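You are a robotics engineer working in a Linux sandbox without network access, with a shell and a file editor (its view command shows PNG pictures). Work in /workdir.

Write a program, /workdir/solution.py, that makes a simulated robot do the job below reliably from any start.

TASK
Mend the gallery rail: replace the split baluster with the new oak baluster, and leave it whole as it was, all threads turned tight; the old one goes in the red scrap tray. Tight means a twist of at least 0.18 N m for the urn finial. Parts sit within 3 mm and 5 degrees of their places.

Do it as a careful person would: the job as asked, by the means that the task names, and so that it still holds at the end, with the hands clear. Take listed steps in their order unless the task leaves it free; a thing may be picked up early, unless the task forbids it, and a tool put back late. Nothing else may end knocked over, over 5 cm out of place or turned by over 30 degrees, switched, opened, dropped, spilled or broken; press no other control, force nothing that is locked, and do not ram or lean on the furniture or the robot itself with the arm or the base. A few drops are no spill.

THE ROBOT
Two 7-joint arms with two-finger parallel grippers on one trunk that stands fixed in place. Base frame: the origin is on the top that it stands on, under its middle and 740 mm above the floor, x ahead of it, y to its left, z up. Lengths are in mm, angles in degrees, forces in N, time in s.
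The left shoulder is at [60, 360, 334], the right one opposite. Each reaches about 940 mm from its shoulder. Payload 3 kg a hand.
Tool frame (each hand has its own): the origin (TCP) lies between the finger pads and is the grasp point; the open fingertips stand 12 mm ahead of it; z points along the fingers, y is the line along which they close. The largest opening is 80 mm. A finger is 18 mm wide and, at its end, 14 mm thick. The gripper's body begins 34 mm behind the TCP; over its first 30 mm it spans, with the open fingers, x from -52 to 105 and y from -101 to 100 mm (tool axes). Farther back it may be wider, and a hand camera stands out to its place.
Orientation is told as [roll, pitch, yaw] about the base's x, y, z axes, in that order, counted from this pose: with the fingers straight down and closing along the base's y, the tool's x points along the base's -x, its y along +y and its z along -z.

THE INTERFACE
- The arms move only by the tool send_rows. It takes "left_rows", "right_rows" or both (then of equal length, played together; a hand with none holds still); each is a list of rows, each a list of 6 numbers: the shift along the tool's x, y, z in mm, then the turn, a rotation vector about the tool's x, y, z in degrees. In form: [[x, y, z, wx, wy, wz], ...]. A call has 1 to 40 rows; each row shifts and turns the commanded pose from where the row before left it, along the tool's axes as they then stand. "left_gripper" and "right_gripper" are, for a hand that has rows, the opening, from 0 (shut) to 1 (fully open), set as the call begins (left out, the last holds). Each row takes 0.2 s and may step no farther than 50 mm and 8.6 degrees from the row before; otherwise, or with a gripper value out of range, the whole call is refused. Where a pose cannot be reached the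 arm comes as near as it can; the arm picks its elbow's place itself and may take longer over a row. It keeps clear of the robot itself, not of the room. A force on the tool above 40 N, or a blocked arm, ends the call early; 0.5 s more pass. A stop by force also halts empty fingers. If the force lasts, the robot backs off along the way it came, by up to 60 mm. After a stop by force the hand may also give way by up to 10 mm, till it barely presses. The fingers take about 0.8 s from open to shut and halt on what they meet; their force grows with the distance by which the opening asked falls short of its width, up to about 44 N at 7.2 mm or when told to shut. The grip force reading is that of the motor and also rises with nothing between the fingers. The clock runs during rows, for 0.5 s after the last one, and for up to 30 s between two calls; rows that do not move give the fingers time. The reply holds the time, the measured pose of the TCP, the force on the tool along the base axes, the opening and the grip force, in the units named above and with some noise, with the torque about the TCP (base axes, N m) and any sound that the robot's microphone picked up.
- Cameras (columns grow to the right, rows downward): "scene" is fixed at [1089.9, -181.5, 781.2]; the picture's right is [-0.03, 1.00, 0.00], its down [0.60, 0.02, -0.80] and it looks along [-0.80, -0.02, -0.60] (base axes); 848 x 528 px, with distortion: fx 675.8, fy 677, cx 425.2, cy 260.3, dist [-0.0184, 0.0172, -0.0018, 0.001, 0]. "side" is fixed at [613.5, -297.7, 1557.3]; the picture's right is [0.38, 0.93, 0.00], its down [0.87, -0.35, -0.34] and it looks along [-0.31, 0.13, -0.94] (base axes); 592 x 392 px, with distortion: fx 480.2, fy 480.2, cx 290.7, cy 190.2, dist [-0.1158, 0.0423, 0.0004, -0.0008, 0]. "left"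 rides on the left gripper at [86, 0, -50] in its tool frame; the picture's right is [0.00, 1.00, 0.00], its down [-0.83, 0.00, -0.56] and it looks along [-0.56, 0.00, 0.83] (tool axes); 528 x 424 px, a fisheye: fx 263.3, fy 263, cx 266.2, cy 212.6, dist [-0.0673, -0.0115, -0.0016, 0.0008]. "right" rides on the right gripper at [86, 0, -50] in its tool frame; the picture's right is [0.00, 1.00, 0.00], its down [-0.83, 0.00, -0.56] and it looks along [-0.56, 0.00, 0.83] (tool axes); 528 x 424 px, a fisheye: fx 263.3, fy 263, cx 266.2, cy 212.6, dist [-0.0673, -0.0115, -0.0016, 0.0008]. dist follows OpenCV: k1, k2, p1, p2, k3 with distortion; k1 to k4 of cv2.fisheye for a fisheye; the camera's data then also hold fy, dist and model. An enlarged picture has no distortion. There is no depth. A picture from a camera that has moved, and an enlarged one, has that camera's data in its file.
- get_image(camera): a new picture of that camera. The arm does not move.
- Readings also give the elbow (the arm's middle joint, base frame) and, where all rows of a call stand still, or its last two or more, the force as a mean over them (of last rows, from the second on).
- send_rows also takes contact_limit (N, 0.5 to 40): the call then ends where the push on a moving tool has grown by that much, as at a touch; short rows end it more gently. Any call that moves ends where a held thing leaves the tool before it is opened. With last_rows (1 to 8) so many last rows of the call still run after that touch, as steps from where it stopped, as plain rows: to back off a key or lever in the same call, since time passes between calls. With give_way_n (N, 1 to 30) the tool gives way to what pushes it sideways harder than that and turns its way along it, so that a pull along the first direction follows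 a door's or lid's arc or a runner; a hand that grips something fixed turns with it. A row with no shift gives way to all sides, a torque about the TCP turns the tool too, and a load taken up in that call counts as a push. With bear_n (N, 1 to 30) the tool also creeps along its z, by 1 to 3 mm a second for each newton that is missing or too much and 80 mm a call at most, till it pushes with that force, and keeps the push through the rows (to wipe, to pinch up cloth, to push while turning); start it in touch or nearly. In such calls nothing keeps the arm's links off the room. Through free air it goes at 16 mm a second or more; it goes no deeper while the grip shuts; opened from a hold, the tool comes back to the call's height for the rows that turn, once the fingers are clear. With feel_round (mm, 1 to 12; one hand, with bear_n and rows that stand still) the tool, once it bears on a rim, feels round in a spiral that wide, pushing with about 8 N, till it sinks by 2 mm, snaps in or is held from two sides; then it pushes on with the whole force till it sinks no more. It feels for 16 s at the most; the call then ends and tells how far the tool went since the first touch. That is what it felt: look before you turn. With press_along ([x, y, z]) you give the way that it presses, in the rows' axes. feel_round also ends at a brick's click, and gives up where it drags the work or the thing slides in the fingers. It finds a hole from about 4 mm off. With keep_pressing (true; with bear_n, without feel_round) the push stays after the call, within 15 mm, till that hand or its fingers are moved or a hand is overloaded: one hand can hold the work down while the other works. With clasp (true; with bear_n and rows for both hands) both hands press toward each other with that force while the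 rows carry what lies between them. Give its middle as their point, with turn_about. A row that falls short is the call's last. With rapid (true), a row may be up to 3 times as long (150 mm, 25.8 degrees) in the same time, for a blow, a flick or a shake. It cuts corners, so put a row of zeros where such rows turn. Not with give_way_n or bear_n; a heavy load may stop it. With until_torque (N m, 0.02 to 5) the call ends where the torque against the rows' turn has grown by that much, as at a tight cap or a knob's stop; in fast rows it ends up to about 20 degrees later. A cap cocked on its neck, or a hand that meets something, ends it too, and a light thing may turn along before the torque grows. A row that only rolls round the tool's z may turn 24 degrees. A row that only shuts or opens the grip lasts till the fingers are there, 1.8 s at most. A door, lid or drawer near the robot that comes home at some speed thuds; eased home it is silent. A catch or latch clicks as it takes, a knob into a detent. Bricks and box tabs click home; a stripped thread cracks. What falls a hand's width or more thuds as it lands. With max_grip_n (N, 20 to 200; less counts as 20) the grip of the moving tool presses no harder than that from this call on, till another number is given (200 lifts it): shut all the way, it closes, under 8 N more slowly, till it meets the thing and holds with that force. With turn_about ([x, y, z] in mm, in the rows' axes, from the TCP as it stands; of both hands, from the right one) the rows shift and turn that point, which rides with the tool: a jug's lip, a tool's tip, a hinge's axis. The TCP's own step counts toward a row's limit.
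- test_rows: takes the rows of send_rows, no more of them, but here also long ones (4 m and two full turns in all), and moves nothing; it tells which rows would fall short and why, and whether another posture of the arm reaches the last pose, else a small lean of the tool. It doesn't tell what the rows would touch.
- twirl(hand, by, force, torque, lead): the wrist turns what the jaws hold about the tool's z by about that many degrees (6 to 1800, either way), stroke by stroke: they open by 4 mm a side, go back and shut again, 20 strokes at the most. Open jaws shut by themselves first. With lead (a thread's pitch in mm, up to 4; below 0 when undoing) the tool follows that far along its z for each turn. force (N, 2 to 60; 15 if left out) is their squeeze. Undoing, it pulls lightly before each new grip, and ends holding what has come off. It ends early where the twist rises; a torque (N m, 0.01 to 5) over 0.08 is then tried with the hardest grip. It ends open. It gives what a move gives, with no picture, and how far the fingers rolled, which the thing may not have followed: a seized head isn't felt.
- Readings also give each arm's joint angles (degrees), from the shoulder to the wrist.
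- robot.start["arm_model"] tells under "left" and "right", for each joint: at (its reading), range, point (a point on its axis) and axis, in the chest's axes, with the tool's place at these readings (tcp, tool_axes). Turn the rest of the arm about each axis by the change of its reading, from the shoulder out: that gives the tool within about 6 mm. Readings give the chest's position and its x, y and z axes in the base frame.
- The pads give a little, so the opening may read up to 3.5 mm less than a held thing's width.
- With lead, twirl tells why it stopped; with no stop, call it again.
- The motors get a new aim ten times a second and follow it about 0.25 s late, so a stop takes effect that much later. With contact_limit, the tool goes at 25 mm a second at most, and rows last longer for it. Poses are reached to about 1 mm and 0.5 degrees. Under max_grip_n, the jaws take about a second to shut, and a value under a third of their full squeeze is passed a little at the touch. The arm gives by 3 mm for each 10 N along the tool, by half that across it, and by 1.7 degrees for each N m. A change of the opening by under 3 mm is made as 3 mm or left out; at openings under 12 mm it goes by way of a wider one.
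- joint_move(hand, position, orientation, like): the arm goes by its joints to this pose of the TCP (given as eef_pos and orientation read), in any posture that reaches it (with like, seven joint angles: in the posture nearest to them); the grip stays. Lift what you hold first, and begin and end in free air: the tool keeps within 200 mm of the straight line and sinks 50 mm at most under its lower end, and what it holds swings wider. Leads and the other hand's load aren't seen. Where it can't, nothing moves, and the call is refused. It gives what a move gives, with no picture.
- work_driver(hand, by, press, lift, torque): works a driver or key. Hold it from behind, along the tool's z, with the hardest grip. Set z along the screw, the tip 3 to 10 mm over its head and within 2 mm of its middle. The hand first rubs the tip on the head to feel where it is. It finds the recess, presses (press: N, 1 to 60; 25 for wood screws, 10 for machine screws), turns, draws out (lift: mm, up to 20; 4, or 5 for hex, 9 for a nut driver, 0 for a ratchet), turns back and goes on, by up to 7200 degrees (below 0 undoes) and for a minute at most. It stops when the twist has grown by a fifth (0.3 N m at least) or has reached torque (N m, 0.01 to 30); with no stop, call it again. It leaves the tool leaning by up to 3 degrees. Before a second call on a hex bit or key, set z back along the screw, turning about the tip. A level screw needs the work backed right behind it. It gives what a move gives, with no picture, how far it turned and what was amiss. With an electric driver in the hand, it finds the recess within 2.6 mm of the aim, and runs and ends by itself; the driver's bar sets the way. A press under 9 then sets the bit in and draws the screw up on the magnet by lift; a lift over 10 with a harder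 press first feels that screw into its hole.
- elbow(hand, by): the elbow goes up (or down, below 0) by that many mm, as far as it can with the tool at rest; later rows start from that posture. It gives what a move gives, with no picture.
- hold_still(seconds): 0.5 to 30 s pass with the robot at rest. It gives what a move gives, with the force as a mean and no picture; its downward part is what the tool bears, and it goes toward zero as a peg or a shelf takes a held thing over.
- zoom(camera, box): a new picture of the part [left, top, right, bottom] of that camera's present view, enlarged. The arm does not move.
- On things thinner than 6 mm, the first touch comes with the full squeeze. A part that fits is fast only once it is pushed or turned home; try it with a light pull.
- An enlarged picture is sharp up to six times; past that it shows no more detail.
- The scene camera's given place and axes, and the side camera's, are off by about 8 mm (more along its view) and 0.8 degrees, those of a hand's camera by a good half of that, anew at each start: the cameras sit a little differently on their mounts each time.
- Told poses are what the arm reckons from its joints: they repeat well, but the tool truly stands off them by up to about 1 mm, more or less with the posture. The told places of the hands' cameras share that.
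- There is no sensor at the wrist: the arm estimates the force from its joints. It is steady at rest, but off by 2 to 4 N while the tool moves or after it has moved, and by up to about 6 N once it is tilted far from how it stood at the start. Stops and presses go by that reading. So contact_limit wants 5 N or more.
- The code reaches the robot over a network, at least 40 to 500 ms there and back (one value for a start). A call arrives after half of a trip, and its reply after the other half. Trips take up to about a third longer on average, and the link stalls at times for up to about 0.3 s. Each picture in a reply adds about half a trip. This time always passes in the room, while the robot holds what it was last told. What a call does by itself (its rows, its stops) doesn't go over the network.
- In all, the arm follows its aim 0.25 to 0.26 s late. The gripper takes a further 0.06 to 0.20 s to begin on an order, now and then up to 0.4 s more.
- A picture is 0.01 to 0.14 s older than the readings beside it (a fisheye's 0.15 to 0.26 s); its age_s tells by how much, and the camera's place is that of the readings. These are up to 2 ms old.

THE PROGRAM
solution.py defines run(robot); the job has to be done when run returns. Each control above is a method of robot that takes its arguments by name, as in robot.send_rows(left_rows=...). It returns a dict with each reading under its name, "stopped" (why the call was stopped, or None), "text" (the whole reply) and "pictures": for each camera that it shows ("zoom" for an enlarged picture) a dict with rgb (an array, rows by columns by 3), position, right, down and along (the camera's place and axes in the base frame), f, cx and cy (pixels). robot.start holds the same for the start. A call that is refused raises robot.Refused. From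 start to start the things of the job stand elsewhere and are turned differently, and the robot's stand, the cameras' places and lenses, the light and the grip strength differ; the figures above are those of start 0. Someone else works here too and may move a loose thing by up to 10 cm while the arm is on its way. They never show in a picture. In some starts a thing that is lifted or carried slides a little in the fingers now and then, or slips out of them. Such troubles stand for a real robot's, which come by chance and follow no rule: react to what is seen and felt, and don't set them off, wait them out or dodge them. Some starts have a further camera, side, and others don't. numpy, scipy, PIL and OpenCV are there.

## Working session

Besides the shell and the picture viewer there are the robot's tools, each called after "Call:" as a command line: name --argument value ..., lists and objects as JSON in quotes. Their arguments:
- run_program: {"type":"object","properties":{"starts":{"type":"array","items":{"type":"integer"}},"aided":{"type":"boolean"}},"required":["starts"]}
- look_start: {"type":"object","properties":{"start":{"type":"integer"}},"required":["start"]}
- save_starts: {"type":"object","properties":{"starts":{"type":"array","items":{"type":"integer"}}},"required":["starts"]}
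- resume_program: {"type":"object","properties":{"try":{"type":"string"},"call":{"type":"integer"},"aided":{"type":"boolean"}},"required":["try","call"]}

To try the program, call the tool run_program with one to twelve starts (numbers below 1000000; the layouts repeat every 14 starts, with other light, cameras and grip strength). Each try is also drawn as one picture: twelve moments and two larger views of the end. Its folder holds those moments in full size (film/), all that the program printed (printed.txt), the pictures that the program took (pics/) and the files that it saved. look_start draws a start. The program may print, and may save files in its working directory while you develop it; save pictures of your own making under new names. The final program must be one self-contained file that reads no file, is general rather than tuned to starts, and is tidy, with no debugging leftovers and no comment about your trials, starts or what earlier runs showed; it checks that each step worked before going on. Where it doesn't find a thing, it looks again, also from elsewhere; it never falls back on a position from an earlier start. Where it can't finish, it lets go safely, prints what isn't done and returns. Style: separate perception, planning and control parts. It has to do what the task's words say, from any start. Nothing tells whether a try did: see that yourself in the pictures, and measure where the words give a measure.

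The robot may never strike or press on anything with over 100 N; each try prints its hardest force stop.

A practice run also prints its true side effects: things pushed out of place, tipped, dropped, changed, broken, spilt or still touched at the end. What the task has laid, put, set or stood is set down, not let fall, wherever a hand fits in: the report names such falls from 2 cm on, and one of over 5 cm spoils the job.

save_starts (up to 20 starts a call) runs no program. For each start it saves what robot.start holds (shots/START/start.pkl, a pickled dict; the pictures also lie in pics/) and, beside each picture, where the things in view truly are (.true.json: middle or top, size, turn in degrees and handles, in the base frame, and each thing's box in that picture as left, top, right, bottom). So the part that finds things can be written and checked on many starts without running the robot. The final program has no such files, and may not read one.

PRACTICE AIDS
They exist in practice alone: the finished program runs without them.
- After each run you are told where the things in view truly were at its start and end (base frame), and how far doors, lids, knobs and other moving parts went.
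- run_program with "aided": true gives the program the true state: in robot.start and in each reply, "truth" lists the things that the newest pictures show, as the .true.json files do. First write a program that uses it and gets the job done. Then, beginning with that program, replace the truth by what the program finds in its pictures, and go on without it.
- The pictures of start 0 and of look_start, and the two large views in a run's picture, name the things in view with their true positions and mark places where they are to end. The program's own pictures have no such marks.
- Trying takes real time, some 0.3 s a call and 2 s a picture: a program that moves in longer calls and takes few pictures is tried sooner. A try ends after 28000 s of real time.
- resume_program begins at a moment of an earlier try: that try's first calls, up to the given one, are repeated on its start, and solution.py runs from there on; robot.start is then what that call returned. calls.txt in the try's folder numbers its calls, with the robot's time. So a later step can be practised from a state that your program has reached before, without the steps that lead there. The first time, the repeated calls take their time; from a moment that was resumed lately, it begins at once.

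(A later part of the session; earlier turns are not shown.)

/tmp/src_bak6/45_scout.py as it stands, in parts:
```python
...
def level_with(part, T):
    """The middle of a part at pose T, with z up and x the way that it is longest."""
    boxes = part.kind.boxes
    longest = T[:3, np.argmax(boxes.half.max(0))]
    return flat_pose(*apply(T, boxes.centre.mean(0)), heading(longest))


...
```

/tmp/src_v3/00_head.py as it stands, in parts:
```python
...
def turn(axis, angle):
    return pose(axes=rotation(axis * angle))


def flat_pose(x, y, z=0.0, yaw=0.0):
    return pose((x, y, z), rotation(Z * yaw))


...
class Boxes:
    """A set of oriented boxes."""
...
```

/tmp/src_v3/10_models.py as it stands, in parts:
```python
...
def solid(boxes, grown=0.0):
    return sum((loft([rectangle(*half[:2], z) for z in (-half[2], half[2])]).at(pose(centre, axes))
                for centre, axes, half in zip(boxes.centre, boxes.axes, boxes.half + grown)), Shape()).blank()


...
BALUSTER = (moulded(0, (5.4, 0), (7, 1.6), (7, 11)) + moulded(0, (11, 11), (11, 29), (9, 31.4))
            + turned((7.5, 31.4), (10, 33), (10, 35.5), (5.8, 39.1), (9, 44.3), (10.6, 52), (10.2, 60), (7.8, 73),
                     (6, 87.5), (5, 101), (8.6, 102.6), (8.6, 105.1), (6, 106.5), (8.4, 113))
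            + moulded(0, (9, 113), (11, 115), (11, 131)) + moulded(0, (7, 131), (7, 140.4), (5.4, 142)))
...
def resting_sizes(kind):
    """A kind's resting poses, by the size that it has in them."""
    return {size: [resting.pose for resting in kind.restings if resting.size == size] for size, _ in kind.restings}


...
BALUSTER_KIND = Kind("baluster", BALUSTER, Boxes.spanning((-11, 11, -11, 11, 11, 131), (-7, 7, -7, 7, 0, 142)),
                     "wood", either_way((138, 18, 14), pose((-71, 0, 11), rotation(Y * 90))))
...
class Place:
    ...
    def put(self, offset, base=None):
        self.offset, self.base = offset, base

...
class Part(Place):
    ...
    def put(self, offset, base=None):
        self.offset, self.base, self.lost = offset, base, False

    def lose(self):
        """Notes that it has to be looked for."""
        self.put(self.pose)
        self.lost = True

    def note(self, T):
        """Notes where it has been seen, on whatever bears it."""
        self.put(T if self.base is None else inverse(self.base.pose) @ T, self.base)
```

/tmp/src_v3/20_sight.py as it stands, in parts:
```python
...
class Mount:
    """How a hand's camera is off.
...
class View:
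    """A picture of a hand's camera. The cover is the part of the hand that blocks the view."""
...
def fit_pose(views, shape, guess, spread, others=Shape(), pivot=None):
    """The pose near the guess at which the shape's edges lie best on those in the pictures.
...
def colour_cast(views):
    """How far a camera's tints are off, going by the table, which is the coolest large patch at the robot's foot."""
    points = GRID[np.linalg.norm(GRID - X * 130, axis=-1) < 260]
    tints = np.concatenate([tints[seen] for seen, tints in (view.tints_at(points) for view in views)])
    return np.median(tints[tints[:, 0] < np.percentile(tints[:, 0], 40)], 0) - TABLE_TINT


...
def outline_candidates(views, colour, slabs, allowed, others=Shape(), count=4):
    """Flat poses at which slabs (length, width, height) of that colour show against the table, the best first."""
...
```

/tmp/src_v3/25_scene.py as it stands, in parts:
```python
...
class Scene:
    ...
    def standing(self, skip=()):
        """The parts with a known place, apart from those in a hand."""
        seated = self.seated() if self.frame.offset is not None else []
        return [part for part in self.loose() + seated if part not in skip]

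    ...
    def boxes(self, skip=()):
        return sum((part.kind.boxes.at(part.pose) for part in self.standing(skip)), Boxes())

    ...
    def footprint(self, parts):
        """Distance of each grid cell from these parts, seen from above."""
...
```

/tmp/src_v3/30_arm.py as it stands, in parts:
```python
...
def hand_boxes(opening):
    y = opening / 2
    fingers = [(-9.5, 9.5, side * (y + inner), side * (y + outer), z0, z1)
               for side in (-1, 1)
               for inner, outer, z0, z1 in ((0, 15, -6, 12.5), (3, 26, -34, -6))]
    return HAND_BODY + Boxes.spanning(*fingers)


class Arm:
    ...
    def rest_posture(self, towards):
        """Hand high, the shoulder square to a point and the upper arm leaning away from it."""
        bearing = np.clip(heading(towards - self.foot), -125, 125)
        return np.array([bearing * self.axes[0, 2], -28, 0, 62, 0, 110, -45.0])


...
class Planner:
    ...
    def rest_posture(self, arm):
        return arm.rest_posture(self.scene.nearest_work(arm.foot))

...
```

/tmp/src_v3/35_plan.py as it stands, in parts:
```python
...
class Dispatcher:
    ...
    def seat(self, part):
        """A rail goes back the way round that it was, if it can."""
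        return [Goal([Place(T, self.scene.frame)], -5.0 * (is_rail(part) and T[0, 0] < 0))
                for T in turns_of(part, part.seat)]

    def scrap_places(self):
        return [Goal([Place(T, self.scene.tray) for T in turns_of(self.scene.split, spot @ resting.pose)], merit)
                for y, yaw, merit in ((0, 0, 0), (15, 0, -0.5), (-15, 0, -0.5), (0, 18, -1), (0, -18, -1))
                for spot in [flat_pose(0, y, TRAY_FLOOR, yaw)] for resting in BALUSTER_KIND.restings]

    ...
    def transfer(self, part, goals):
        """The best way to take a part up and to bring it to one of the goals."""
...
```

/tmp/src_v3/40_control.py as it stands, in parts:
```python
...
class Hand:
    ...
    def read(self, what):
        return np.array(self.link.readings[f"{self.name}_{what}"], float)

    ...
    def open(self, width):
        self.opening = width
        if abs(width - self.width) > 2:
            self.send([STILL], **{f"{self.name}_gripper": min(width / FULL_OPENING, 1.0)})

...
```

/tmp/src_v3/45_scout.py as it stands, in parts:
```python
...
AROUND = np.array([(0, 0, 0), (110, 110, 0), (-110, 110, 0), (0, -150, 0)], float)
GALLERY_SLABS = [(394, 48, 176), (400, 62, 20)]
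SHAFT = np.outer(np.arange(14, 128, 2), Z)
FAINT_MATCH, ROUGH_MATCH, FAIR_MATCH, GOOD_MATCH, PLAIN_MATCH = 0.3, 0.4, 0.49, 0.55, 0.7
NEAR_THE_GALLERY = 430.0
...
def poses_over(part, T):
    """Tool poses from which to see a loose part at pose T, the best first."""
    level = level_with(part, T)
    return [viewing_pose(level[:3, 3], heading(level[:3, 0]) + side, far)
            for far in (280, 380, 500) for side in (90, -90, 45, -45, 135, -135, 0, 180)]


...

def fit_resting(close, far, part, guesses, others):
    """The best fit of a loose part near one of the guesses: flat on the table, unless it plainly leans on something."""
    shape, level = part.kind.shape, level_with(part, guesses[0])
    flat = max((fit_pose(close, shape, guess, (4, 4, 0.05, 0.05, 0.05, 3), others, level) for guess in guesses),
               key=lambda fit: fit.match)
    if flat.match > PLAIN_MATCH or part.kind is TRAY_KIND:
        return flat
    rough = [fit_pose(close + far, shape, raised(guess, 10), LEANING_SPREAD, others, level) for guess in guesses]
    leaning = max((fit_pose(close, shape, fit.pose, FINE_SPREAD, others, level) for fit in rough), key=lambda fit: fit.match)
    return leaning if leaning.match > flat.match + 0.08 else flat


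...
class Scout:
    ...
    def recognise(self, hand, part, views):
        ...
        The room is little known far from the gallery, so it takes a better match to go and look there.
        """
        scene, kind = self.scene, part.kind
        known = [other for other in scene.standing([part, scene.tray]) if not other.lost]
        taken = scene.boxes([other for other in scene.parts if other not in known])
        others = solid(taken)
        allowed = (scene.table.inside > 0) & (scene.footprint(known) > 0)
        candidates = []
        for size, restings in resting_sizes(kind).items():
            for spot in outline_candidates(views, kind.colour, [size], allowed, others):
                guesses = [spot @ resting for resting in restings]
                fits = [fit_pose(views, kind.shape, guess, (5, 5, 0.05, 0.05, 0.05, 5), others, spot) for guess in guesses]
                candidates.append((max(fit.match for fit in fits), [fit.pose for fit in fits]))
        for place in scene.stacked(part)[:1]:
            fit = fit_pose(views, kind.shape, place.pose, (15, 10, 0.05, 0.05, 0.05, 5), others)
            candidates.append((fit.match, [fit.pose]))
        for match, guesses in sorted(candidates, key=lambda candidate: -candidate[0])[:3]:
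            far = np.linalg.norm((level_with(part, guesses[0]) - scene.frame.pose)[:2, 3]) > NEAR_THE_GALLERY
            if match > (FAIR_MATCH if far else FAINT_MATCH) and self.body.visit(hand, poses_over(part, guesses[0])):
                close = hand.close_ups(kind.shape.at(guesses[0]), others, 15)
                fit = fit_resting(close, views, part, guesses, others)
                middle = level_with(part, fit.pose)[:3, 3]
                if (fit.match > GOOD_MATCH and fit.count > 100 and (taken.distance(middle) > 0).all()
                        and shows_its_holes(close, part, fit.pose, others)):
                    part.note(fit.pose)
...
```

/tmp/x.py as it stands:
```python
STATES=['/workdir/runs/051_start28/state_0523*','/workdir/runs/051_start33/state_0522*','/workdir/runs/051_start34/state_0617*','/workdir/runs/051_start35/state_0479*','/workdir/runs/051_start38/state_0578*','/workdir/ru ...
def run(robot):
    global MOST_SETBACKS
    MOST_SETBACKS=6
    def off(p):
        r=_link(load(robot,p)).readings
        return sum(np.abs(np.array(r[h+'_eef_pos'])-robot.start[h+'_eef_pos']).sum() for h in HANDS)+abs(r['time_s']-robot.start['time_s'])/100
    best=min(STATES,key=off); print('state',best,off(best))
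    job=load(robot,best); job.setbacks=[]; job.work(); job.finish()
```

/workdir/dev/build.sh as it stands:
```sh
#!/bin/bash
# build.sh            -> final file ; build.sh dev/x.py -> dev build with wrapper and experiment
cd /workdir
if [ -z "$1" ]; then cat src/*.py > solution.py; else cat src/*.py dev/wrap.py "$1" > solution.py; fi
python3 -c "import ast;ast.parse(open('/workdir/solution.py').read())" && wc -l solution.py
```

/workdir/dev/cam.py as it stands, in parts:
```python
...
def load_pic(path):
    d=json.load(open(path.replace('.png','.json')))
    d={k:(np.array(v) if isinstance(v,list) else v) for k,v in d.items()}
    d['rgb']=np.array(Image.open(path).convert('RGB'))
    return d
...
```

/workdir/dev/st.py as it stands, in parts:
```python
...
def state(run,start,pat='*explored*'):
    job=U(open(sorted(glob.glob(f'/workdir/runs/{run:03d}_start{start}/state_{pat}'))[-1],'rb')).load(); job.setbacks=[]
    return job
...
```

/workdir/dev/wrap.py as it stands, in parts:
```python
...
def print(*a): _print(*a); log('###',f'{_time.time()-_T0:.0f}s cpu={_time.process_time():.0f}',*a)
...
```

```bash
cd /workdir/runs/056_start1034; ls pics | grep png | sort -n | tail -75 | tr '\n' ' '; echo; awk '$1>385 && $1<480 {printf "%s:%s:%s ",$1,$2,substr($4,1,5)}' calls.txt; cat /workdir/src/10_models.py | sed -n '/^FRAME = /,$p'
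```

```text
431_left.png 432_zoom.png 433_zoom.png 438_left.png 439_zoom.png 440_zoom.png 443_left.png 444_zoom.png 445_zoom.png 452_left.png 456_left.png 457_zoom.png 460_left.png 469_left.png 470_zoom.png 471_zoom.png 482_left.png 486_left.png 490_left.png 504_zoom.png 512_zoom.png 520_zoom.png 529_left.png 530_zoom.png 531_zoom.png 536_left.png 541_left.png 546_left.png 561_left.png 570_zoom.png 574_zoom.png 585_right.png 589_right.png 593_right.png 597_right.png 601_zoom.png 607_zoom.png 620_left.png 621_zoom.png 622_zoom.png 633_right.png 637_right.png 641_right.png 658_right.png 673_zoom.png 678_zoom.png 689_left.png 693_left.png 697_left.png 702_left.png 707_zoom.png 711_left.png 712_zoom.png 713_zoom.png 718_left.png 723_left.png 728_left.png 740_left.png 751_zoom.png 755_zoom.png 765_right.png 769_right.png 773_right.png 777_right.png 783_zoom.png 790_zoom.png 802_left.png 803_zoom.png 804_zoom.png 815_right.png 819_right.png 823_right.png 839_right.png 851_zoom.png 856_zoom.png 
386:716.9:send_ 387:717.8:send_ 388:718.0:get_i 389:718.5:zoom 390:718.8:zoom 391:721.9:joint 392:724.4:joint 393:726.8:joint 394:727.7:send_ 395:727.9:get_i 396:728.2:zoom 397:728.5:zoom 398:730.1:joint 399:731.0:send_ 400:731.2:get_i 401:731.6:zoom 402:731.9:zoom 403:733.3:send_ 404:735.6:send_ 405:737.5:send_ 406:738.7:send_ 407:741.2:send_ 408:742.1:send_ 409:742.3:get_i 410:748.4:joint 411:749.4:send_ 412:749.5:get_i 413:749.9:zoom 414:751.2:send_ 415:752.1:send_ 416:752.3:get_i 417:755.0:send_ 418:756.3:send_ 419:757.6:send_ 420:759.0:send_ 421:760.2:send_ 422:761.5:send_ 423:765.5:send_ 424:766.4:send_ 425:766.6:get_i 426:767.1:zoom 427:767.4:zoom 428:771.5:joint 429:774.3:joint 430:775.4:joint 431:777.2:joint 432:778.5:send_ 433:791.5:joint 434:792.8:joint 435:794.2:joint 436:795.1:send_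 437:795.3:get_i 438:797.0:joint 439:798.4:joint 440:799.3:send_ 441:799.5:get_i 442:801.9:joint 443:803.9:joint 444:804.8:send_ 445:805.1:get_i 446:815.4:joint 447:817.7:joint 448:819.9:joint 449:821.3:joint 450:822.6:joint 451:824.6:joint 452:826.7:joint 453:828.0:joint 454:829.6:joint 455:831.3:joint 456:833.0:joint 457:833.9:send_ 458:834.1:zoom 459:839.5:joint 460:841.5:joint 461:843.6:joint 462:845.5:joint 463:847.4:joint 464:849.3:joint 465:850.2:send_ 466:850.4:zoom 467:855.6:joint 468:857.6:joint 469:859.6:joint 470:861.6:joint 471:863.4:joint 472:865.1:joint 473:866.0:send_ 474:866.3:zoom 475:871.7:joint 476:873.4:joint 477:875.5:joint 478:877.8:joint 479:880.0:joint FRAME = (moulded(166, (33.9, 0), (33.9, 25.6), (30.1, BASE_TOP))
         + in_a_row(hole(rectangle(7.3, 7.3, BASE_TOP)), MORTISES)
         + in_a_row(loft([[(x, y, z) for x, y in POST_SECTION] for z in (BASE_TOP, POST_TOP)]) + STUD, STUDS))
BALUSTER = (moulded(0, (5.4, 0), (7, 1.6), (7, 11)) + moulded(0, (11, 11), (11, 29), (9, 31.4))
            + turned((7.5, 31.4), (10, 33), (10, 35.5), (5.8, 39.1), (9, 44.3), (10.6, 52), (10.2, 60), (7.8, 73),
                     (6, 87.5), (5, 101), (8.6, 102.6), (8.6, 105.1), (6, 106.5), (8.4, 113))
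            + moulded(0, (9, 113), (11, 115), (11, 131)) + moulded(0, (7, 131), (7, 140.4), (5.4, 142)))
HOLES = {"sub rail": in_a_row(hole(rectangle(7.3, 7.3, 14)), MORTISES) + in_a_row(hole(circle(3.55, 14)), STUDS),
         "top rail": in_a_row(hole(circle(3.55, 18)), STUDS)}
SUB_RAIL = moulded(170, (19.1, 0), (20, 0.9), (20, 13.1), (19.1, 14)) + HOLES["sub rail"]
TOP_RAIL = moulded(171.5, (23, 0), (25.55, 2.6), (25.6, 12), (23.3, 16.2), (20.6, 18)) + HOLES["top rail"]
FINIAL = turned((14.9, 0), (14.9, 3.9), (7.7, 8.7), (8.6, 12.2), (11.85, 14.9), (15.9, 19.9), (17.45, 26.75),
                (17.35, 33.9), (14.5, 37.7), (15.75, 39.95), (4.05, 48.15), (5.15, 51.9), (1.95, 55.9))
TRAY = moulded(30, (60, 0), (60, 30)) + hole(rectangle(86, 56, 30))

# A way to rest on a top: the length, width and height that the part then has, and its pose, centred and along x.
Resting = namedtuple("Resting", "size pose")
Kind = namedtuple("Kind", "name shape boxes colour restings")


def either_way(size, T):
    return [Resting(size, T), Resting(size, turn(Z, 180) @ T)]


def resting_sizes(kind):
    """A kind's resting poses, by the size that it has in them."""
    return {size: [resting.pose for resting in kind.restings if resting.size == size] for size, _ in kind.restings}


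FRAME_KIND = Kind("frame", FRAME,
                  Boxes.spanning((-200, 200, -34, 34, 0, BASE_TOP),
                                 *[(x - 20, x + 20, -20, 20, BASE_TOP, POST_TOP) for x in STUDS],
                                 *[(x - 3, x + 3, -3, 3, POST_TOP, STUD_TOP) for x in STUDS]),
                  "wood", [])
BALUSTER_KIND = Kind("baluster", BALUSTER, Boxes.spanning((-11, 11, -11, 11, 11, 131), (-7, 7, -7, 7, 0, 142)),
                     "wood", either_way((138, 18, 14), pose((-71, 0, 11), rotation(Y * 90))))
SUB_RAIL_KIND = Kind("sub rail", SUB_RAIL, Boxes.spanning((-190, 190, -20, 20, 0, 14)),
                     "wood", [Resting((380, 40, 10), pose())])
TOP_RAIL_KIND = Kind("top rail", TOP_RAIL, Boxes.spanning((-197, 197, -25.5, 25.5, 0, 18)),
                     "wood", [Resting((394, 51, 12), pose())])
FINIAL_KIND = Kind("finial", FINIAL, Boxes.spanning((-17, 17, -17, 17, 0, 56)),
                   "wood", [Resting((32, 32, 28), pose()),
                            *either_way((50, 30, 18), pose((-28, 0, 17.4), rotation(Y * 90)))])
TRAY_KIND = Kind("tray", TRAY,
                 Boxes.spanning((-90, 90, -60, -56, 0, 30), (-90, 90, 56, 60, 0, 30),
                                (-90, -86, -60, 60, 0, 30), (86, 90, -60, 60, 0, 30)),
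                 "red", [Resting((180, 120, 20), pose())])


class Place:
    """A pose on the table, or one relative to whatever bears it: the frame, the tray or a hand."""

    def __init__(self, offset=None, base=None):
        self.put(offset, base)

    def put(self, offset, base=None):
        self.offset, self.base = offset, base

    @property
    def pose(self):
        return self.offset if self.base is None else self.base.pose @ self.offset


class Part(Place):
    """A thing of the job. Its offset is None until it has first been seen.

    lost:   it is no longer where it was last known to be
    astray: it is on the frame, but not properly in its seat
    tight:  its thread has been turned tight
    """

    def __init__(self, name, kind, seat=None):
        super().__init__()
        self.name, self.kind, self.seat = name, kind, seat
        self.lost, self.astray, self.tight = seat is None, False, False

    @property
    def middle(self):
        return apply(self.pose, self.kind.boxes.centre.mean(0))

    def put(self, offset, base=None):
        self.offset, self.base, self.lost = offset, base, False

    def lose(self):
        """Notes that it has to be looked for."""
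        self.put(self.pose)
        self.lost = True

    def note(self, T):
        """Notes where it has been seen, on whatever bears it."""
        self.put(T if self.base is None else inverse(self.base.pose) @ T, self.base)
```

View /workdir/runs/056_start1034/film.png

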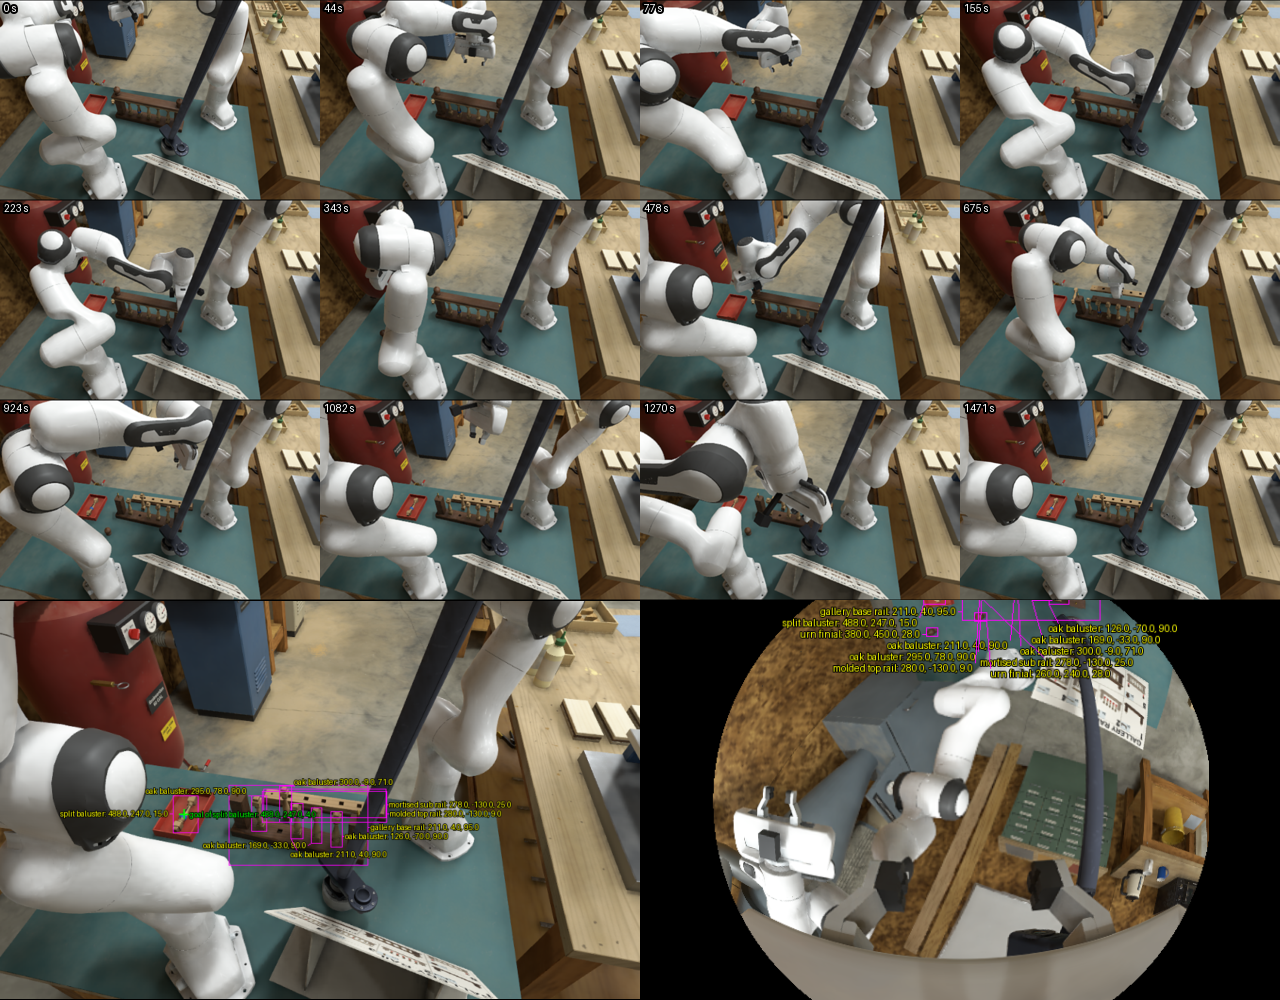

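```bash
cd /workdir/runs/056_start1034; python3 - <<'E'
import cv2,numpy as np,json
names=['482_left','486_left','490_left','529_left','585_right','589_right']
ims=[]
for n in names:
    im=cv2.imread(f'pics/{n}.png'); im=(255*(im/255.)**.7).astype('u1'); cv2.putText(im,n,(5,20),0,0.6,(0,255,255),2); ims.append(im)
cv2.imwrite('/tmp/m.png',np.vstack([np.hstack(ims[:3]),np.hstack(ims[3:])]))
E
cd /workdir; sed -n '/^class View/,/^class Table/p' src/20_sight.py; sed -n '/^def colour_layers/,/^def outline_c/p' src/20_sight.py; cat dev/cam.py | head -30
```

```text
class View:
    """A picture of a hand's camera. The cover is the part of the hand that blocks the view."""

    def __init__(self, picture, mount, cover=Shape()):
        self.picture, self.mount = picture, mount
        self.rgb = picture["rgb"]
        self.height, self.width = self.rgb.shape[:2]
        axes = np.c_[picture["right"], picture["down"], picture["along"]]
        self.tool = rigid(pose(np.array(picture["position"]) - mount.drift, axes)) @ inverse(CAMERA_ON_TOOL)
        self.cover = cover

    @property
    def camera(self):
        return self.tool @ self.mount.pose

    @cached_property
    def logarithm(self):
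        return np.log(cv2.GaussianBlur(self.rgb.astype(np.float32), (0, 0), 0.6) + 20)

    @cached_property
    def tints(self):
        """Warmth (red over green) and yellowness (green over blue) of each pixel."""
        return -np.diff(np.log(cv2.GaussianBlur(self.rgb.astype(np.float32), (0, 0), 1) + 8), axis=2)

    def tints_at(self, points, others=Shape()):
        """Which of the points this view shows, and the tints there."""
        pixels, seen = self.project(points)
        seen[seen] = ~(self.cover.at(self.tool) + others).hides(self.camera[:3, 3], points[seen])
        u, v = np.moveaxis(np.rint(pixels * seen[..., None]).astype(int), -1, 0)
        return seen, self.tints[v, u]

    def colours_at(self, points, others=Shape()):
        """Which of the points this view shows, and which of them show each colour."""
        seen, tints = self.tints_at(points, others)
        warmth, yellowness = np.moveaxis(tints - self.mount.cast, -1, 0)
        return seen, {"table": seen & (warmth < -0.16) & (np.abs(yellowness) < 0.1),
                      "wood": seen & (warmth > 0.03) & (warmth < 0.45) & (yellowness > 0.05),
                      "red": seen & (warmth > 0.45),
                      "blue": seen & (warmth < -0.15) & (yellowness < -0.28)}

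    def project(self, points):
        """Pixels of points, and which of them lie in the picture."""
        p = self.picture
        x, y, z = np.moveaxis(apply(inverse(self.camera), points), -1, 0)
        if p.get("model") == "fisheye":
            radius = np.maximum(np.hypot(x, y), 1e-9)
            angle = np.arctan2(radius, z)
            bent = angle * np.polyval([*p["dist"][::-1], 1], angle ** 2)
            u, v, seen = x * bent / radius, y * bent / radius, (angle < 1.3) & (bent < 0.97)
        else:
            u, v, seen = x / np.maximum(z, 1), y / np.maximum(z, 1), z > 1
        u, v = u * p["f"] + p["cx"], v * p.get("fy", p["f"]) + p["cy"]
        return np.stack([u, v], -1), seen & (u > 2) & (u < self.width - 3) & (v > 2) & (v < self.height - 3)

    def visible_edges(self, shape, others, most):
        """Points on the outline and the creases of a shape that this view shows."""
        eye = self.camera[:3, 3]
        point, _, normal_a, normal_b = shape.edges.transpose(1, 0, 2)
        sight = unit(eye - point)
        a, b = (sight * normal_a).sum(1), (sight * normal_b).sum(1)
        crease = (np.minimum(a, b) > 0) & ((normal_a * normal_b).sum(1) < 0.8)
        edges = shape.edges[(a * b < 0) | crease]
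        pixels, seen = self.project(edges[:, 0])
        step = np.linalg.norm(self.project(edges[:, 0] + edges[:, 1] * EDGE_SPACING)[0] - pixels, axis=1)
        edges, step = edges[seen], step[seen]
        keep = np.diff(np.floor(np.cumsum(step) / max(4.0, step.sum() / (2 * most))), prepend=0) > 0
        edges = edges[keep]
        return edges[~(shape.blank() + others + self.cover.at(self.tool)).hides(eye, edges[:, 0])]

    def edges_across(self, pixels, normals, reach, count=6):
        """Offsets along the normals and strengths of the clearest edges that cross them."""
        offsets = np.arange(-reach - 2, reach + 3)
        line = pixels[:, None] + normals[:, None] * offsets[:, None]
        tangents = normals[:, None, ::-1] * [1, -1]
        profile = np.mean([cv2.remap(self.logarithm, (line + tangents * k).astype(np.float32), None,
                                     cv2.INTER_LINEAR, borderMode=cv2.BORDER_REPLICATE)
                           for k in (-3, -1.5, 0, 1.5, 3)], 0)
        slope = np.linalg.norm(profile[:, 2:] - profile[:, :-2], axis=2)
        before, here, after = slope[:, :-2], slope[:, 1:-1], slope[:, 2:]
        strength = np.where((here > before) & (here >= after), here ** 2 / (here ** 2 + 0.12 ** 2), 0)
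        place = offsets[2:-2] + 0.5 * (after - before) / np.maximum(2 * here - before - after, 1e-6)
        order = np.argsort(-strength * (1 - 0.3 * np.abs(offsets[2:-2]) / reach), axis=1)[:, :count]
        return np.take_along_axis(place, order, 1), np.take_along_axis(strength, order, 1)


Fit = namedtuple("Fit", "pose match count information")


def edge_observations(views, shape, others, centre, spread):
    """For each edge point: how it moves with the pose, the picture's edges near it, and its pixels per mm."""
    found = []
    for view in views:
        edges = view.visible_edges(shape, others, 1200 // max(len(views), 2))
        if len(edges) < 8:
            continue
        points = edges[:, 0]
        pixels = view.project(points)[0]
        along = unit(view.project(points + edges[:, 1] * 0.1)[0] - pixels)
        normals = along[:, ::-1] * [1, -1]
        slide = np.stack([((view.project(points + axis * 0.1)[0] - pixels) * normals).sum(1) / 0.1
                          for axis in centre[:3, :3].T], 1)
        motion = np.c_[slide, np.radians(np.cross(apply(inverse(centre), points), slide))]
        reach = int(np.clip(2.5 * np.percentile(np.linalg.norm(motion * spread, axis=1), 80), 4, 70))
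        found.append((motion, *view.edges_across(pixels, normals, reach), np.linalg.norm(slide, axis=1)))
    return [np.concatenate(column) for column in zip(*found)]


def align(observations, starts, width, prior, stiffness):
    """Draws each start onto the picture's edges; gives the best change of pose, its match and its information."""
    motion, places, strengths, scale = observations
    fine = np.hypot(0.7, 0.15 * scale)
    change = starts
    for blur in np.r_[np.geomspace(1, 0.08, 8), 0, 0, 0]:
        tolerance = np.hypot(fine, blur * np.linalg.norm(motion * width, axis=1))
        miss = places - (change @ motion.T)[..., None]
        weights = strengths * np.exp(-0.5 * (miss / (1.5 * tolerance[:, None])) ** 2)
        best = weights.argmax(2)[..., None]
        miss, match = (np.take_along_axis(a, best, 2)[..., 0] for a in (miss, weights))
        weight = match / tolerance ** 2 * min(1.0, 150 / len(motion))
        information = (motion.T * weight[:, None]) @ motion
        pull = (weight * miss) @ motion + (prior - change) * stiffness
        change = change + np.linalg.solve(information + np.diag(stiffness), pull[..., None])[..., 0]
    winner = np.argmax(match.mean(1) - 0.002 * ((change - prior) ** 2 * stiffness).sum(1))
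    return change[winner], match[winner].mean(), information[winner]


def fit_pose(views, shape, guess, spread, others=Shape(), pivot=None):
    """The pose near the guess at which the shape's edges lie best on those in the pictures.

    spread: how far the guess may be off along and about the axes of the pivot,
    which is the guess itself unless given.
    """
    pivot = guess if pivot is None else pivot
    spread = np.array(spread, float)
    total, random = np.zeros(6), np.random.default_rng(0)
    for search, tries in ((spread, 48), (np.minimum(spread, [1.5] * 3 + [0.7] * 3), 12),
                          (np.minimum(spread, [0.4] * 3 + [0.2] * 3), 1)):
        centre = pivot @ twist(total)
        observations = edge_observations(views, shape.at(centre @ inverse(pivot) @ guess), others, centre, search)
        if not observations:
            return Fit(guess, 0.0, 0, np.zeros((6, 6)))
        starts = np.r_[np.zeros((1, 6)), random.normal(0, search, (tries - 1, 6))]
        change, match, information = align(observations, starts, search / 3, -total, spread ** -2.0)
        total = untwist(twist(total) @ twist(change))
    return Fit(rigid(pivot @ twist(total) @ inverse(pivot) @ guess), match, len(observations[0]), information)


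def zoom_boxes(view, shape, others, margin, largest=190):
    """Square parts of the picture that together show the shape."""
    points = view.visible_edges(shape, others, 600)[:, 0]
    if len(points) < 8:
        return []
    pixels = view.project(points)[0]
    pad = margin * view.picture["f"] / np.linalg.norm(points - view.camera[:3, 3], axis=1).min() + 4
    long = pixels[:, np.argmax(np.ptp(pixels, axis=0))]
    count = min(int(np.ptp(long) / largest) + 1, 3)
    groups = ((long - long.min()) / (np.ptp(long) + 1) * count).astype(int)
    boxes = []
    for group in np.unique(groups):
        low, high = pixels[groups == group].min(0), pixels[groups == group].max(0)
        side = int(np.clip((high - low).max() + 2 * pad, 70, 300))
        left, top = np.clip((low + high - side) / 2, 0, [view.width - side, view.height - side]).astype(int).tolist()
        boxes.append([left, top, left + side, top + side])
    return boxes


def solve_mount(sightings):
    """The camera's place on the tool and the frame's pose, from fits of the frame made from several tool poses.

    Each sighting is the tool's pose, the mount that the fit assumed, and the fit.
    """
    arm_error = np.diag(np.array([0.4] * 3 + [0.06] * 3) ** 2)
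    first = sightings[0][2].pose
    frame = flat_pose(*first[:2, 3], 0, heading(first[:3, 0]))
    whiteners = [np.linalg.inv(np.linalg.cholesky(np.linalg.inv(fit.information + 1e-3 * np.eye(6)) + arm_error))
                 for _, _, fit in sightings]

    def residuals(x):
        mount, found = CAMERA_ON_TOOL @ twist(x[:6]), frame @ twist(x[6:])
        misses = [whitener @ untwist(inverse(fit.pose) @ tool @ assumed @ inverse(tool @ mount) @ found)
                  for (tool, assumed, fit), whitener in zip(sightings, whiteners)]
        return np.r_[np.ravel(misses), x[:3] / 5, x[3:6] / 0.6, x[8] / 0.4, x[9:11] / 0.05]

    result = least_squares(residuals, np.zeros(12), loss="soft_l1", f_scale=2)
    return CAMERA_ON_TOOL @ twist(result.x[:6]), frame @ twist(result.x[6:])


# =============================================================================
# Perception: the table from above, and where things lie on it
# =============================================================================

CELL = 5.0
GRID = np.stack(np.meshgrid(np.arange(-500, 950, CELL), np.arange(-800, 800, CELL), [0.0], indexing="ij"), -1)[:, :, 0]


def on_grid(layer, points):
    index = np.rint((np.asarray(points)[..., :2] - GRID[0, 0, :2]) / CELL).astype(int)
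    index = np.clip(index, 0, np.array(layer.shape) - 1)
    return layer[index[..., 0], index[..., 1]]


def room_inside(mask):
    return (ndimage.distance_transform_edt(mask) - ndimage.distance_transform_edt(~mask)) * CELL


def best_rectangle(layer, size):
    """The rectangle of that size, turned in any way, that takes in most of a layer."""
    side, (length, width), found = int(np.hypot(*layer.shape)), (np.array(size) / CELL).astype(int), []
    centre = np.array(layer.shape[::-1]) / 2
    for yaw in range(180):
        warp = cv2.getRotationMatrix2D(tuple(centre), yaw, 1)
        warp[:, 2] += side / 2 - centre
        share = cv2.blur(cv2.warpAffine(layer.astype(np.float32), warp, (side, side)), (length, width))
        found.append((share.max(), warp, np.argwhere(share > share.max() - 0.002).mean(0)))
    _, warp, (row, column) = max(found, key=lambda option: option[0])
    rows, columns = np.indices((side, side))
    inside = (np.abs(rows - row) < width / 2) & (np.abs(columns - column) < length / 2)
    return cv2.warpAffine(inside.astype(np.float32), warp, layer.shape[::-1], flags=cv2.WARP_INVERSE_MAP) > 0.5


def colour_cast(views):
    """How far a camera's tints are off, going by the table, which is the coolest large patch at the robot's foot."""
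    points = GRID[np.linalg.norm(GRID - X * 130, axis=-1) < 260]
    tints = np.concatenate([tints[seen] for seen, tints in (view.tints_at(points) for view in views)])
    return np.median(tints[tints[:, 0] < np.percentile(tints[:, 0], 40)], 0) - TABLE_TINT


class Table:
def colour_layers(views, colour, height, others):
    """For a level above the table: how much it looks like a thing of that colour, and how much like the table."""
    shown, thing, table = np.zeros((3,) + GRID.shape[:2], np.float32)
    for view in views:
        seen, colours = view.colours_at(GRID + Z * height, others)
        shown += seen
        thing += colours[colour]
        table += colours["table"]
    shown = np.maximum(shown, 1)
    return (thing - table) / shown, (np.minimum(2 * table, shown) - thing) / shown


def outline_candidates(views, colour, slabs, allowed, others=Shape(), count=4):
import numpy as np, cv2, json, pickle
from PIL import Image
def load_pic(path):
    d=json.load(open(path.replace('.png','.json')))
    d={k:(np.array(v) if isinstance(v,list) else v) for k,v in d.items()}
    d['rgb']=np.array(Image.open(path).convert('RGB'))
    return d
def proj(p,P):
    P=np.asarray(P,float)
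    R=np.array([p['right'],p['down'],p['along']])
    c=(P-p['position'])@R.T
    x,y,z=c[...,0],c[...,1],c[...,2]
    m=p.get('model'); fy=p.get('fy',p['f'])
    if m=='fisheye':
        r=np.hypot(x,y); th=np.arctan2(r,z); k=p['dist']; t2=th*th
        td=th*(1+t2*(k[0]+t2*(k[1]+t2*(k[2]+t2*k[3]))))
        s=td/np.maximum(r,1e-9); u,v=x*s,y*s; ok=th<1.35
    else:
        ok=z>1; z=np.maximum(z,1); u,v=x/z,y/z
        if m=='radial':
            k1,k2,p1,p2,k3=p['dist']; r2=u*u+v*v; ok&=r2<2; f=1+r2*(k1+r2*(k2+r2*k3))
            u,v=u*f+2*p1*u*v+p2*(r2+2*u*u), v*f+p1*(r2+2*v*v)+2*p2*u*v
    return np.stack([u*p['f']+p['cx'],v*fy+p['cy']],-1),ok
def ortho(p,z=0,x0=-600,x1=900,y0=-750,y1=750,s=3):
    xs=np.arange(x1,x0,-s); ys=np.arange(y1,y0,-s)
    X,Y=np.meshgrid(xs,ys,indexing='ij')
    uv,ok=proj(p,np.stack([X,Y,np.full(X.shape,z)],-1))
    uv[~ok]=-100
    return cv2.remap(p['rgb'],uv[...,0].astype('f4'),uv[...,1].astype('f4'),cv2.INTER_LINEAR)
def rect(p,O,U,V,ur,vr,s=8,grid=10):
```

View /tmp/m.png

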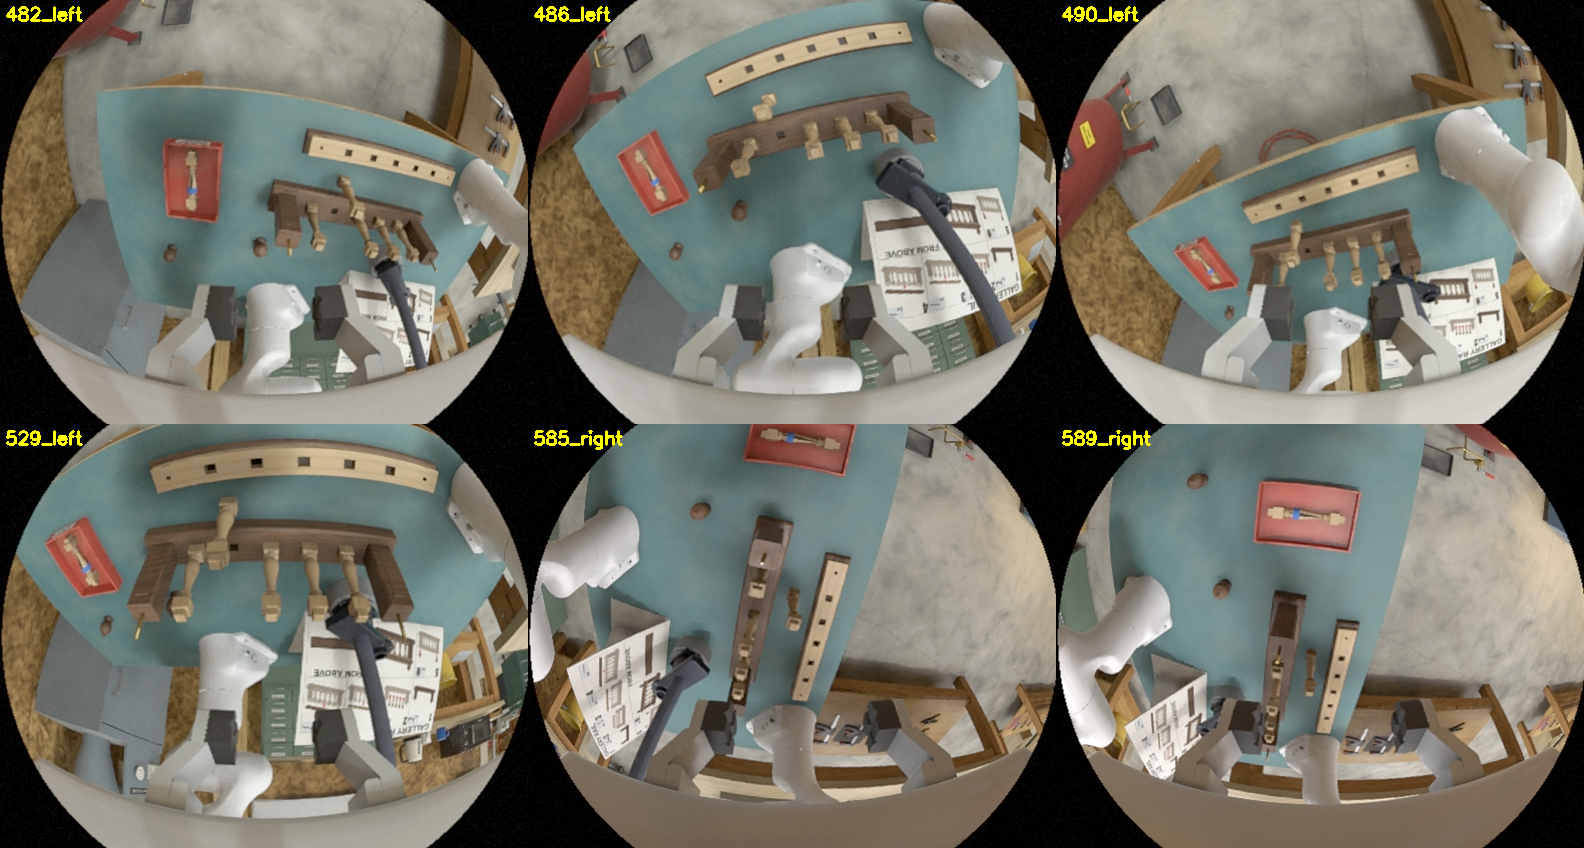

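```bash
cd /workdir; sed -n '/^class Mount/,/^class View/p' src/20_sight.py; cat > /tmp/u.py <<'E'
from st import *
R='/workdir/runs/056_start1034/pics/'
def views(ns,hand):
    m=Mount(np.zeros(3)); b=hand_boxes(40.)
    cover=solid(Boxes(*(a[[0,-4,-3,-2,-1]] for a in (b.centre,b.axes,b.half))),0.8)
    v=[View(load_pic(f'{R}{n:03d}_{hand}.png'),m,cover) for n in ns]; m.cast=colour_cast(v); return v
job=state(31,40); sc=job.scene
sc.frame.put(flat_pose(211,4,0,41))
sc.sub_rail.put(flat_pose(278,-130,18,45)); sc.top_rail.put(flat_pose(280,-130,0,45))
sc.finials[0].put(flat_pose(380,450,0,0)); sc.finials[1].put(flat_pose(260,240,0,0))
sc.split.put(flat_pose(488,247,4,45)@BALUSTER_KIND.restings[0].pose); part=sc.new; part.lose()
known=[o for o in sc.standing([part,sc.tray]) if not o.lost]
taken=sc.boxes([o for o in sc.parts if o not in known]); others=solid(taken)
allowed=(sc.table.inside>0)&(sc.footprint(known)>0)
for ns,h in (((482,486,490),'left'),((536,541,546,561),'left'),((585,589,593,597),'right'),((633,637,641,658),'right'),((689,693,697,702),'left'),((765,769,773,777),'right')):
    v=views(ns,h)
    for slabs in ([(20,20,z) for z in (20,55,122)],[(20,20,z) for z in (20,55,90,122)],[(18,18,z) for z in (20,50)]):
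        t=time.process_time(); out=[]
        for spot in outline_candidates(v,'wood',slabs,allowed,others):
            fits=[fit_pose(v,BALUSTER,spot@turn(Z,a),(5,5,.05,.05,.05,5),others,spot) for a in (0,30,60)]
            out.append(f"({spot[0,3]:.0f},{spot[1,3]:.0f}) "+'/'.join('%.2f'%f.match for f in fits))
        print(ns[0],len(slabs),' '.join(out),'%.1fs'%(time.process_time()-t))
E
cd dev; OMP_NUM_THREADS=1 PYTHONPATH=.:$PYTHONPATH python3 /tmp/u.py
```

```text
class Mount:
    """How a hand's camera is off.

    pose: where it truly sits on its tool; drift: of its told place from the arm's readings; cast: of its colours
    """

    def __init__(self, drift=0.0):
        self.pose, self.drift, self.cast = CAMERA_ON_TOOL, drift, 0.0


class View:
482 3 (300,-20) 0.45/0.47/0.46 (115,-130) 0.31/0.31/0.31 (265,215) 0.20/0.22/0.20 (225,-40) 0.30/0.32/0.34 2.6s
482 4 (300,-20) 0.45/0.47/0.46 (115,-130) 0.31/0.31/0.31 (355,80) 0.24/0.26/0.24 (225,-40) 0.30/0.32/0.34 3.3s
482 2 (300,-20) 0.45/0.47/0.46 (380,420) 0.26/0.29/0.25 (265,215) 0.20/0.22/0.20 (365,85) 0.20/0.24/0.26 2.1s
536 3 (300,-15) 0.38/0.42/0.40 (50,-120) 0.27/0.25/0.26 (240,250) 0.19/0.19/0.14 (190,40) 0.24/0.21/0.22 3.3s
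536 4 (300,-15) 0.38/0.42/0.40 (50,-120) 0.27/0.25/0.26 (120,570) 0.15/0.15/0.15 (-170,280) 0.17/0.20/0.22 4.2s
536 2 (300,-15) 0.38/0.42/0.40 (280,115) 0.33/0.28/0.24 (240,250) 0.19/0.19/0.14 (360,145) 0.25/0.20/0.18 2.8s
585 3 (300,-5) 0.44/0.51/0.52 (410,20) 0.26/0.27/0.29 (-75,-155) 0.25/0.24/0.27 (-145,-165) 0.21/0.19/0.13 3.4s
585 4 (300,-5) 0.44/0.51/0.52 (-75,-150) 0.29/0.19/0.27 (410,425) 0.26/0.25/0.20 (-145,-165) 0.21/0.19/0.13 3.5s
585 2 (300,-5) 0.44/0.51/0.52 (410,20) 0.26/0.27/0.29 (-175,-175) 0.14/0.10/0.09 (-75,-155) 0.25/0.24/0.27 2.4s
633 3 (300,-10) 0.42/0.47/0.46 (370,130) 0.26/0.32/0.29 (400,430) 0.15/0.17/0.15 (430,380) 0.17/0.19/0.16 3.0s
633 4 (300,-10) 0.42/0.47/0.46 (370,130) 0.26/0.32/0.29 (425,390) 0.18/0.19/0.16 (415,15) 0.29/0.30/0.29 4.0s
633 2 (300,-10) 0.42/0.47/0.46 (235,240) 0.19/0.20/0.21 (280,235) 0.22/0.22/0.22 (400,430) 0.15/0.17/0.15 2.5s
689 3 (300,-20) 0.41/0.44/0.45 (265,215) 0.20/0.18/0.21 (380,415) 0.23/0.25/0.25 (115,-130) 0.28/0.30/0.30 3.1s
689 4 (300,-20) 0.41/0.44/0.45 (115,-130) 0.28/0.30/0.30 (355,80) 0.23/0.24/0.25 (405,-45) 0.24/0.23/0.22 4.4s
689 2 (300,-20) 0.41/0.44/0.45 (380,420) 0.23/0.27/0.25 (265,215) 0.20/0.18/0.21 (365,85) 0.24/0.25/0.24 2.4s
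765 3 (300,-5) 0.43/0.52/0.52 (405,25) 0.27/0.28/0.29 (-160,-165) 0.16/0.16/0.12 (-70,-155) 0.27/0.25/0.23 3.4s
765 4 (300,-5) 0.43/0.52/0.52 (-160,-165) 0.16/0.16/0.12 (405,430) 0.26/0.29/0.28 (410,20) 0.25/0.27/0.29 3.9s
765 2 (300,-5) 0.43/0.52/0.52 (-155,-165) 0.19/0.13/0.14 (410,20) 0.25/0.27/0.29 (-70,-160) 0.54/0.41/0.30 2.5s
```

```bash
cd /workdir; cat > /tmp/e.py <<'E'
def sub(f,a,b):
    p='/workdir/src/'+f; s=open(p).read(); assert s.count(a)==1,(f,a,s.count(a)); open(p,'w').write(s.replace(a,b))
sub('45_scout.py','''def fit_resting(close''','''def outlines_of(part):
    """How a loose part may show: its slabs, and the poses that go with them. A baluster may have landed upright."""
    outlines = [([size], restings) for size, restings in resting_sizes(part.kind).items()]
    if part.kind is BALUSTER_KIND and part.offset is not None:
        outlines.append((UPRIGHT_SLABS, [turn(Z, yaw) for yaw in range(0, 90, 15)]))
    return outlines


def fit_resting(close''')
sub('45_scout.py','''GALLERY_SLABS = [(394, 48, 176), (400, 62, 20)]
''','''GALLERY_SLABS = [(394, 48, 176), (400, 62, 20)]
UPRIGHT_SLABS = [(20, 20, 20), (20, 20, 55), (20, 20, 122)]
''')
sub('45_scout.py','''        for size, restings in resting_sizes(kind).items():
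            for spot in outline_candidates(views, kind.colour, [size], allowed, others):
''','''        for slabs, restings in outlines_of(part):
            for spot in outline_candidates(views, kind.colour, slabs, allowed, others):
''')
sub('45_scout.py','key=lambda candidate: -candidate[0])[:3]:','key=lambda candidate: -candidate[0])[:4]:')
E
python3 /tmp/e.py; sed -i '/^for ns,h in/,$d' /tmp/u.py; cat >> /tmp/u.py <<'E'
for ns,h in (((482,486,490),'left'),((536,541,546,561),'left'),((585,589,593,597),'right')):
    v=views(ns,h); c=[]; t=time.process_time()
    for slabs,restings in outlines_of(part):
        for spot in outline_candidates(v,'wood',slabs,allowed,others):
            fits=[fit_pose(v,BALUSTER,spot@r,(5,5,.05,.05,.05,5),others,spot) for r in restings]
            c.append((round(max(f.match for f in fits),2),len(slabs),spot[:2,3].tolist()))
    print(ns[0],sorted(c)[::-1],'%.0fs'%(time.process_time()-t),flush=True)
P=job.body.planner
for a in P.arms.values(): a.q=P.rest_posture(a); a.trails=deque(maxlen=12); a.refused=np.zeros((0,7))
for p in sc.balusters: 
    if p is not sc.split: p.put(p.seat,sc.frame)
for T in (flat_pose(300,-9,0,41),flat_pose(300,-9,0,80),flat_pose(290,10,0,20),flat_pose(420,80,0,0)):
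    part.note(T); t=time.process_time(); print(len(poses_over(part,T)),level_with(part,T)[:3,3],end=' ')
    try:
        tr=job.dispatcher.transfer(part,job.dispatcher.seat(part)); print(tr.arm.name,round(tr.pick.score,1),round(tr.drop.score,1),'%.0fs'%(time.process_time()-t),flush=True)
    except Trouble as e: print(e,flush=True)
sc.split.put(flat_pose(330,30,0,41)); part.put(flat_pose(502,92,0,56)@BALUSTER_KIND.restings[0].pose)
tr=job.dispatcher.transfer(sc.split,job.dispatcher.scrap_places()); print('split',tr.arm.name,round(tr.pick.score,1),round(tr.drop.score,1))
E
cd dev; OMP_NUM_THREADS=1 PYTHONPATH=.:$PYTHONPATH timeout 280 python3 /tmp/u.py
```

```text
482 [(np.float64(0.47), 3, [300.0, -20.0]), (np.float64(0.38), 1, [135.0, -115.0]), (np.float64(0.37), 1, [185.0, -70.0]), (np.float64(0.35), 1, [330.0, 55.0]), (np.float64(0.34), 3, [225.0, -40.0]), (np.float64(0.32), 3, [115.0, -130.0]), (np.float64(0.32), 1, [160.0, -95.0]), (np.float64(0.22), 3, [265.0, 215.0])] 5s
536 [(np.float64(0.42), 3, [300.0, -15.0]), (np.float64(0.36), 1, [210.0, 55.0]), (np.float64(0.34), 1, [275.0, 115.0]), (np.float64(0.34), 1, [185.0, 35.0]), (np.float64(0.31), 1, [250.0, 90.0]), (np.float64(0.28), 3, [50.0, -120.0]), (np.float64(0.25), 3, [190.0, 40.0]), (np.float64(0.2), 3, [240.0, 250.0])] 7s
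585 [(np.float64(0.52), 3, [300.0, -5.0]), (np.float64(0.32), 1, [265.0, -45.0]), (np.float64(0.29), 3, [410.0, 20.0]), (np.float64(0.29), 3, [-75.0, -155.0]), (np.float64(0.27), 1, [-115.0, -185.0]), (np.float64(0.24), 1, [-175.0, -175.0]), (np.float64(0.23), 1, [-145.0, -170.0]), (np.float64(0.21), 3, [-145.0, -165.0])] 7s
24 [300.  -9.  71.] left -0.2 -0.9 2s
24 [300.  -9.  71.] left -1.0 -1.0 1s
24 [290.  10.  71.] left -0.3 -1.1 2s
24 [420.  80.  71.] left -0.2 -1.5 4s
split left -0.3 -2.2
```

```bash
cd /workdir; dev/build.sh; cp solution.py /tmp/solution_v4.py; cp -r src /tmp/src_v4; awk 'length>128' solution.py
```

```text
2514 solution.py
```

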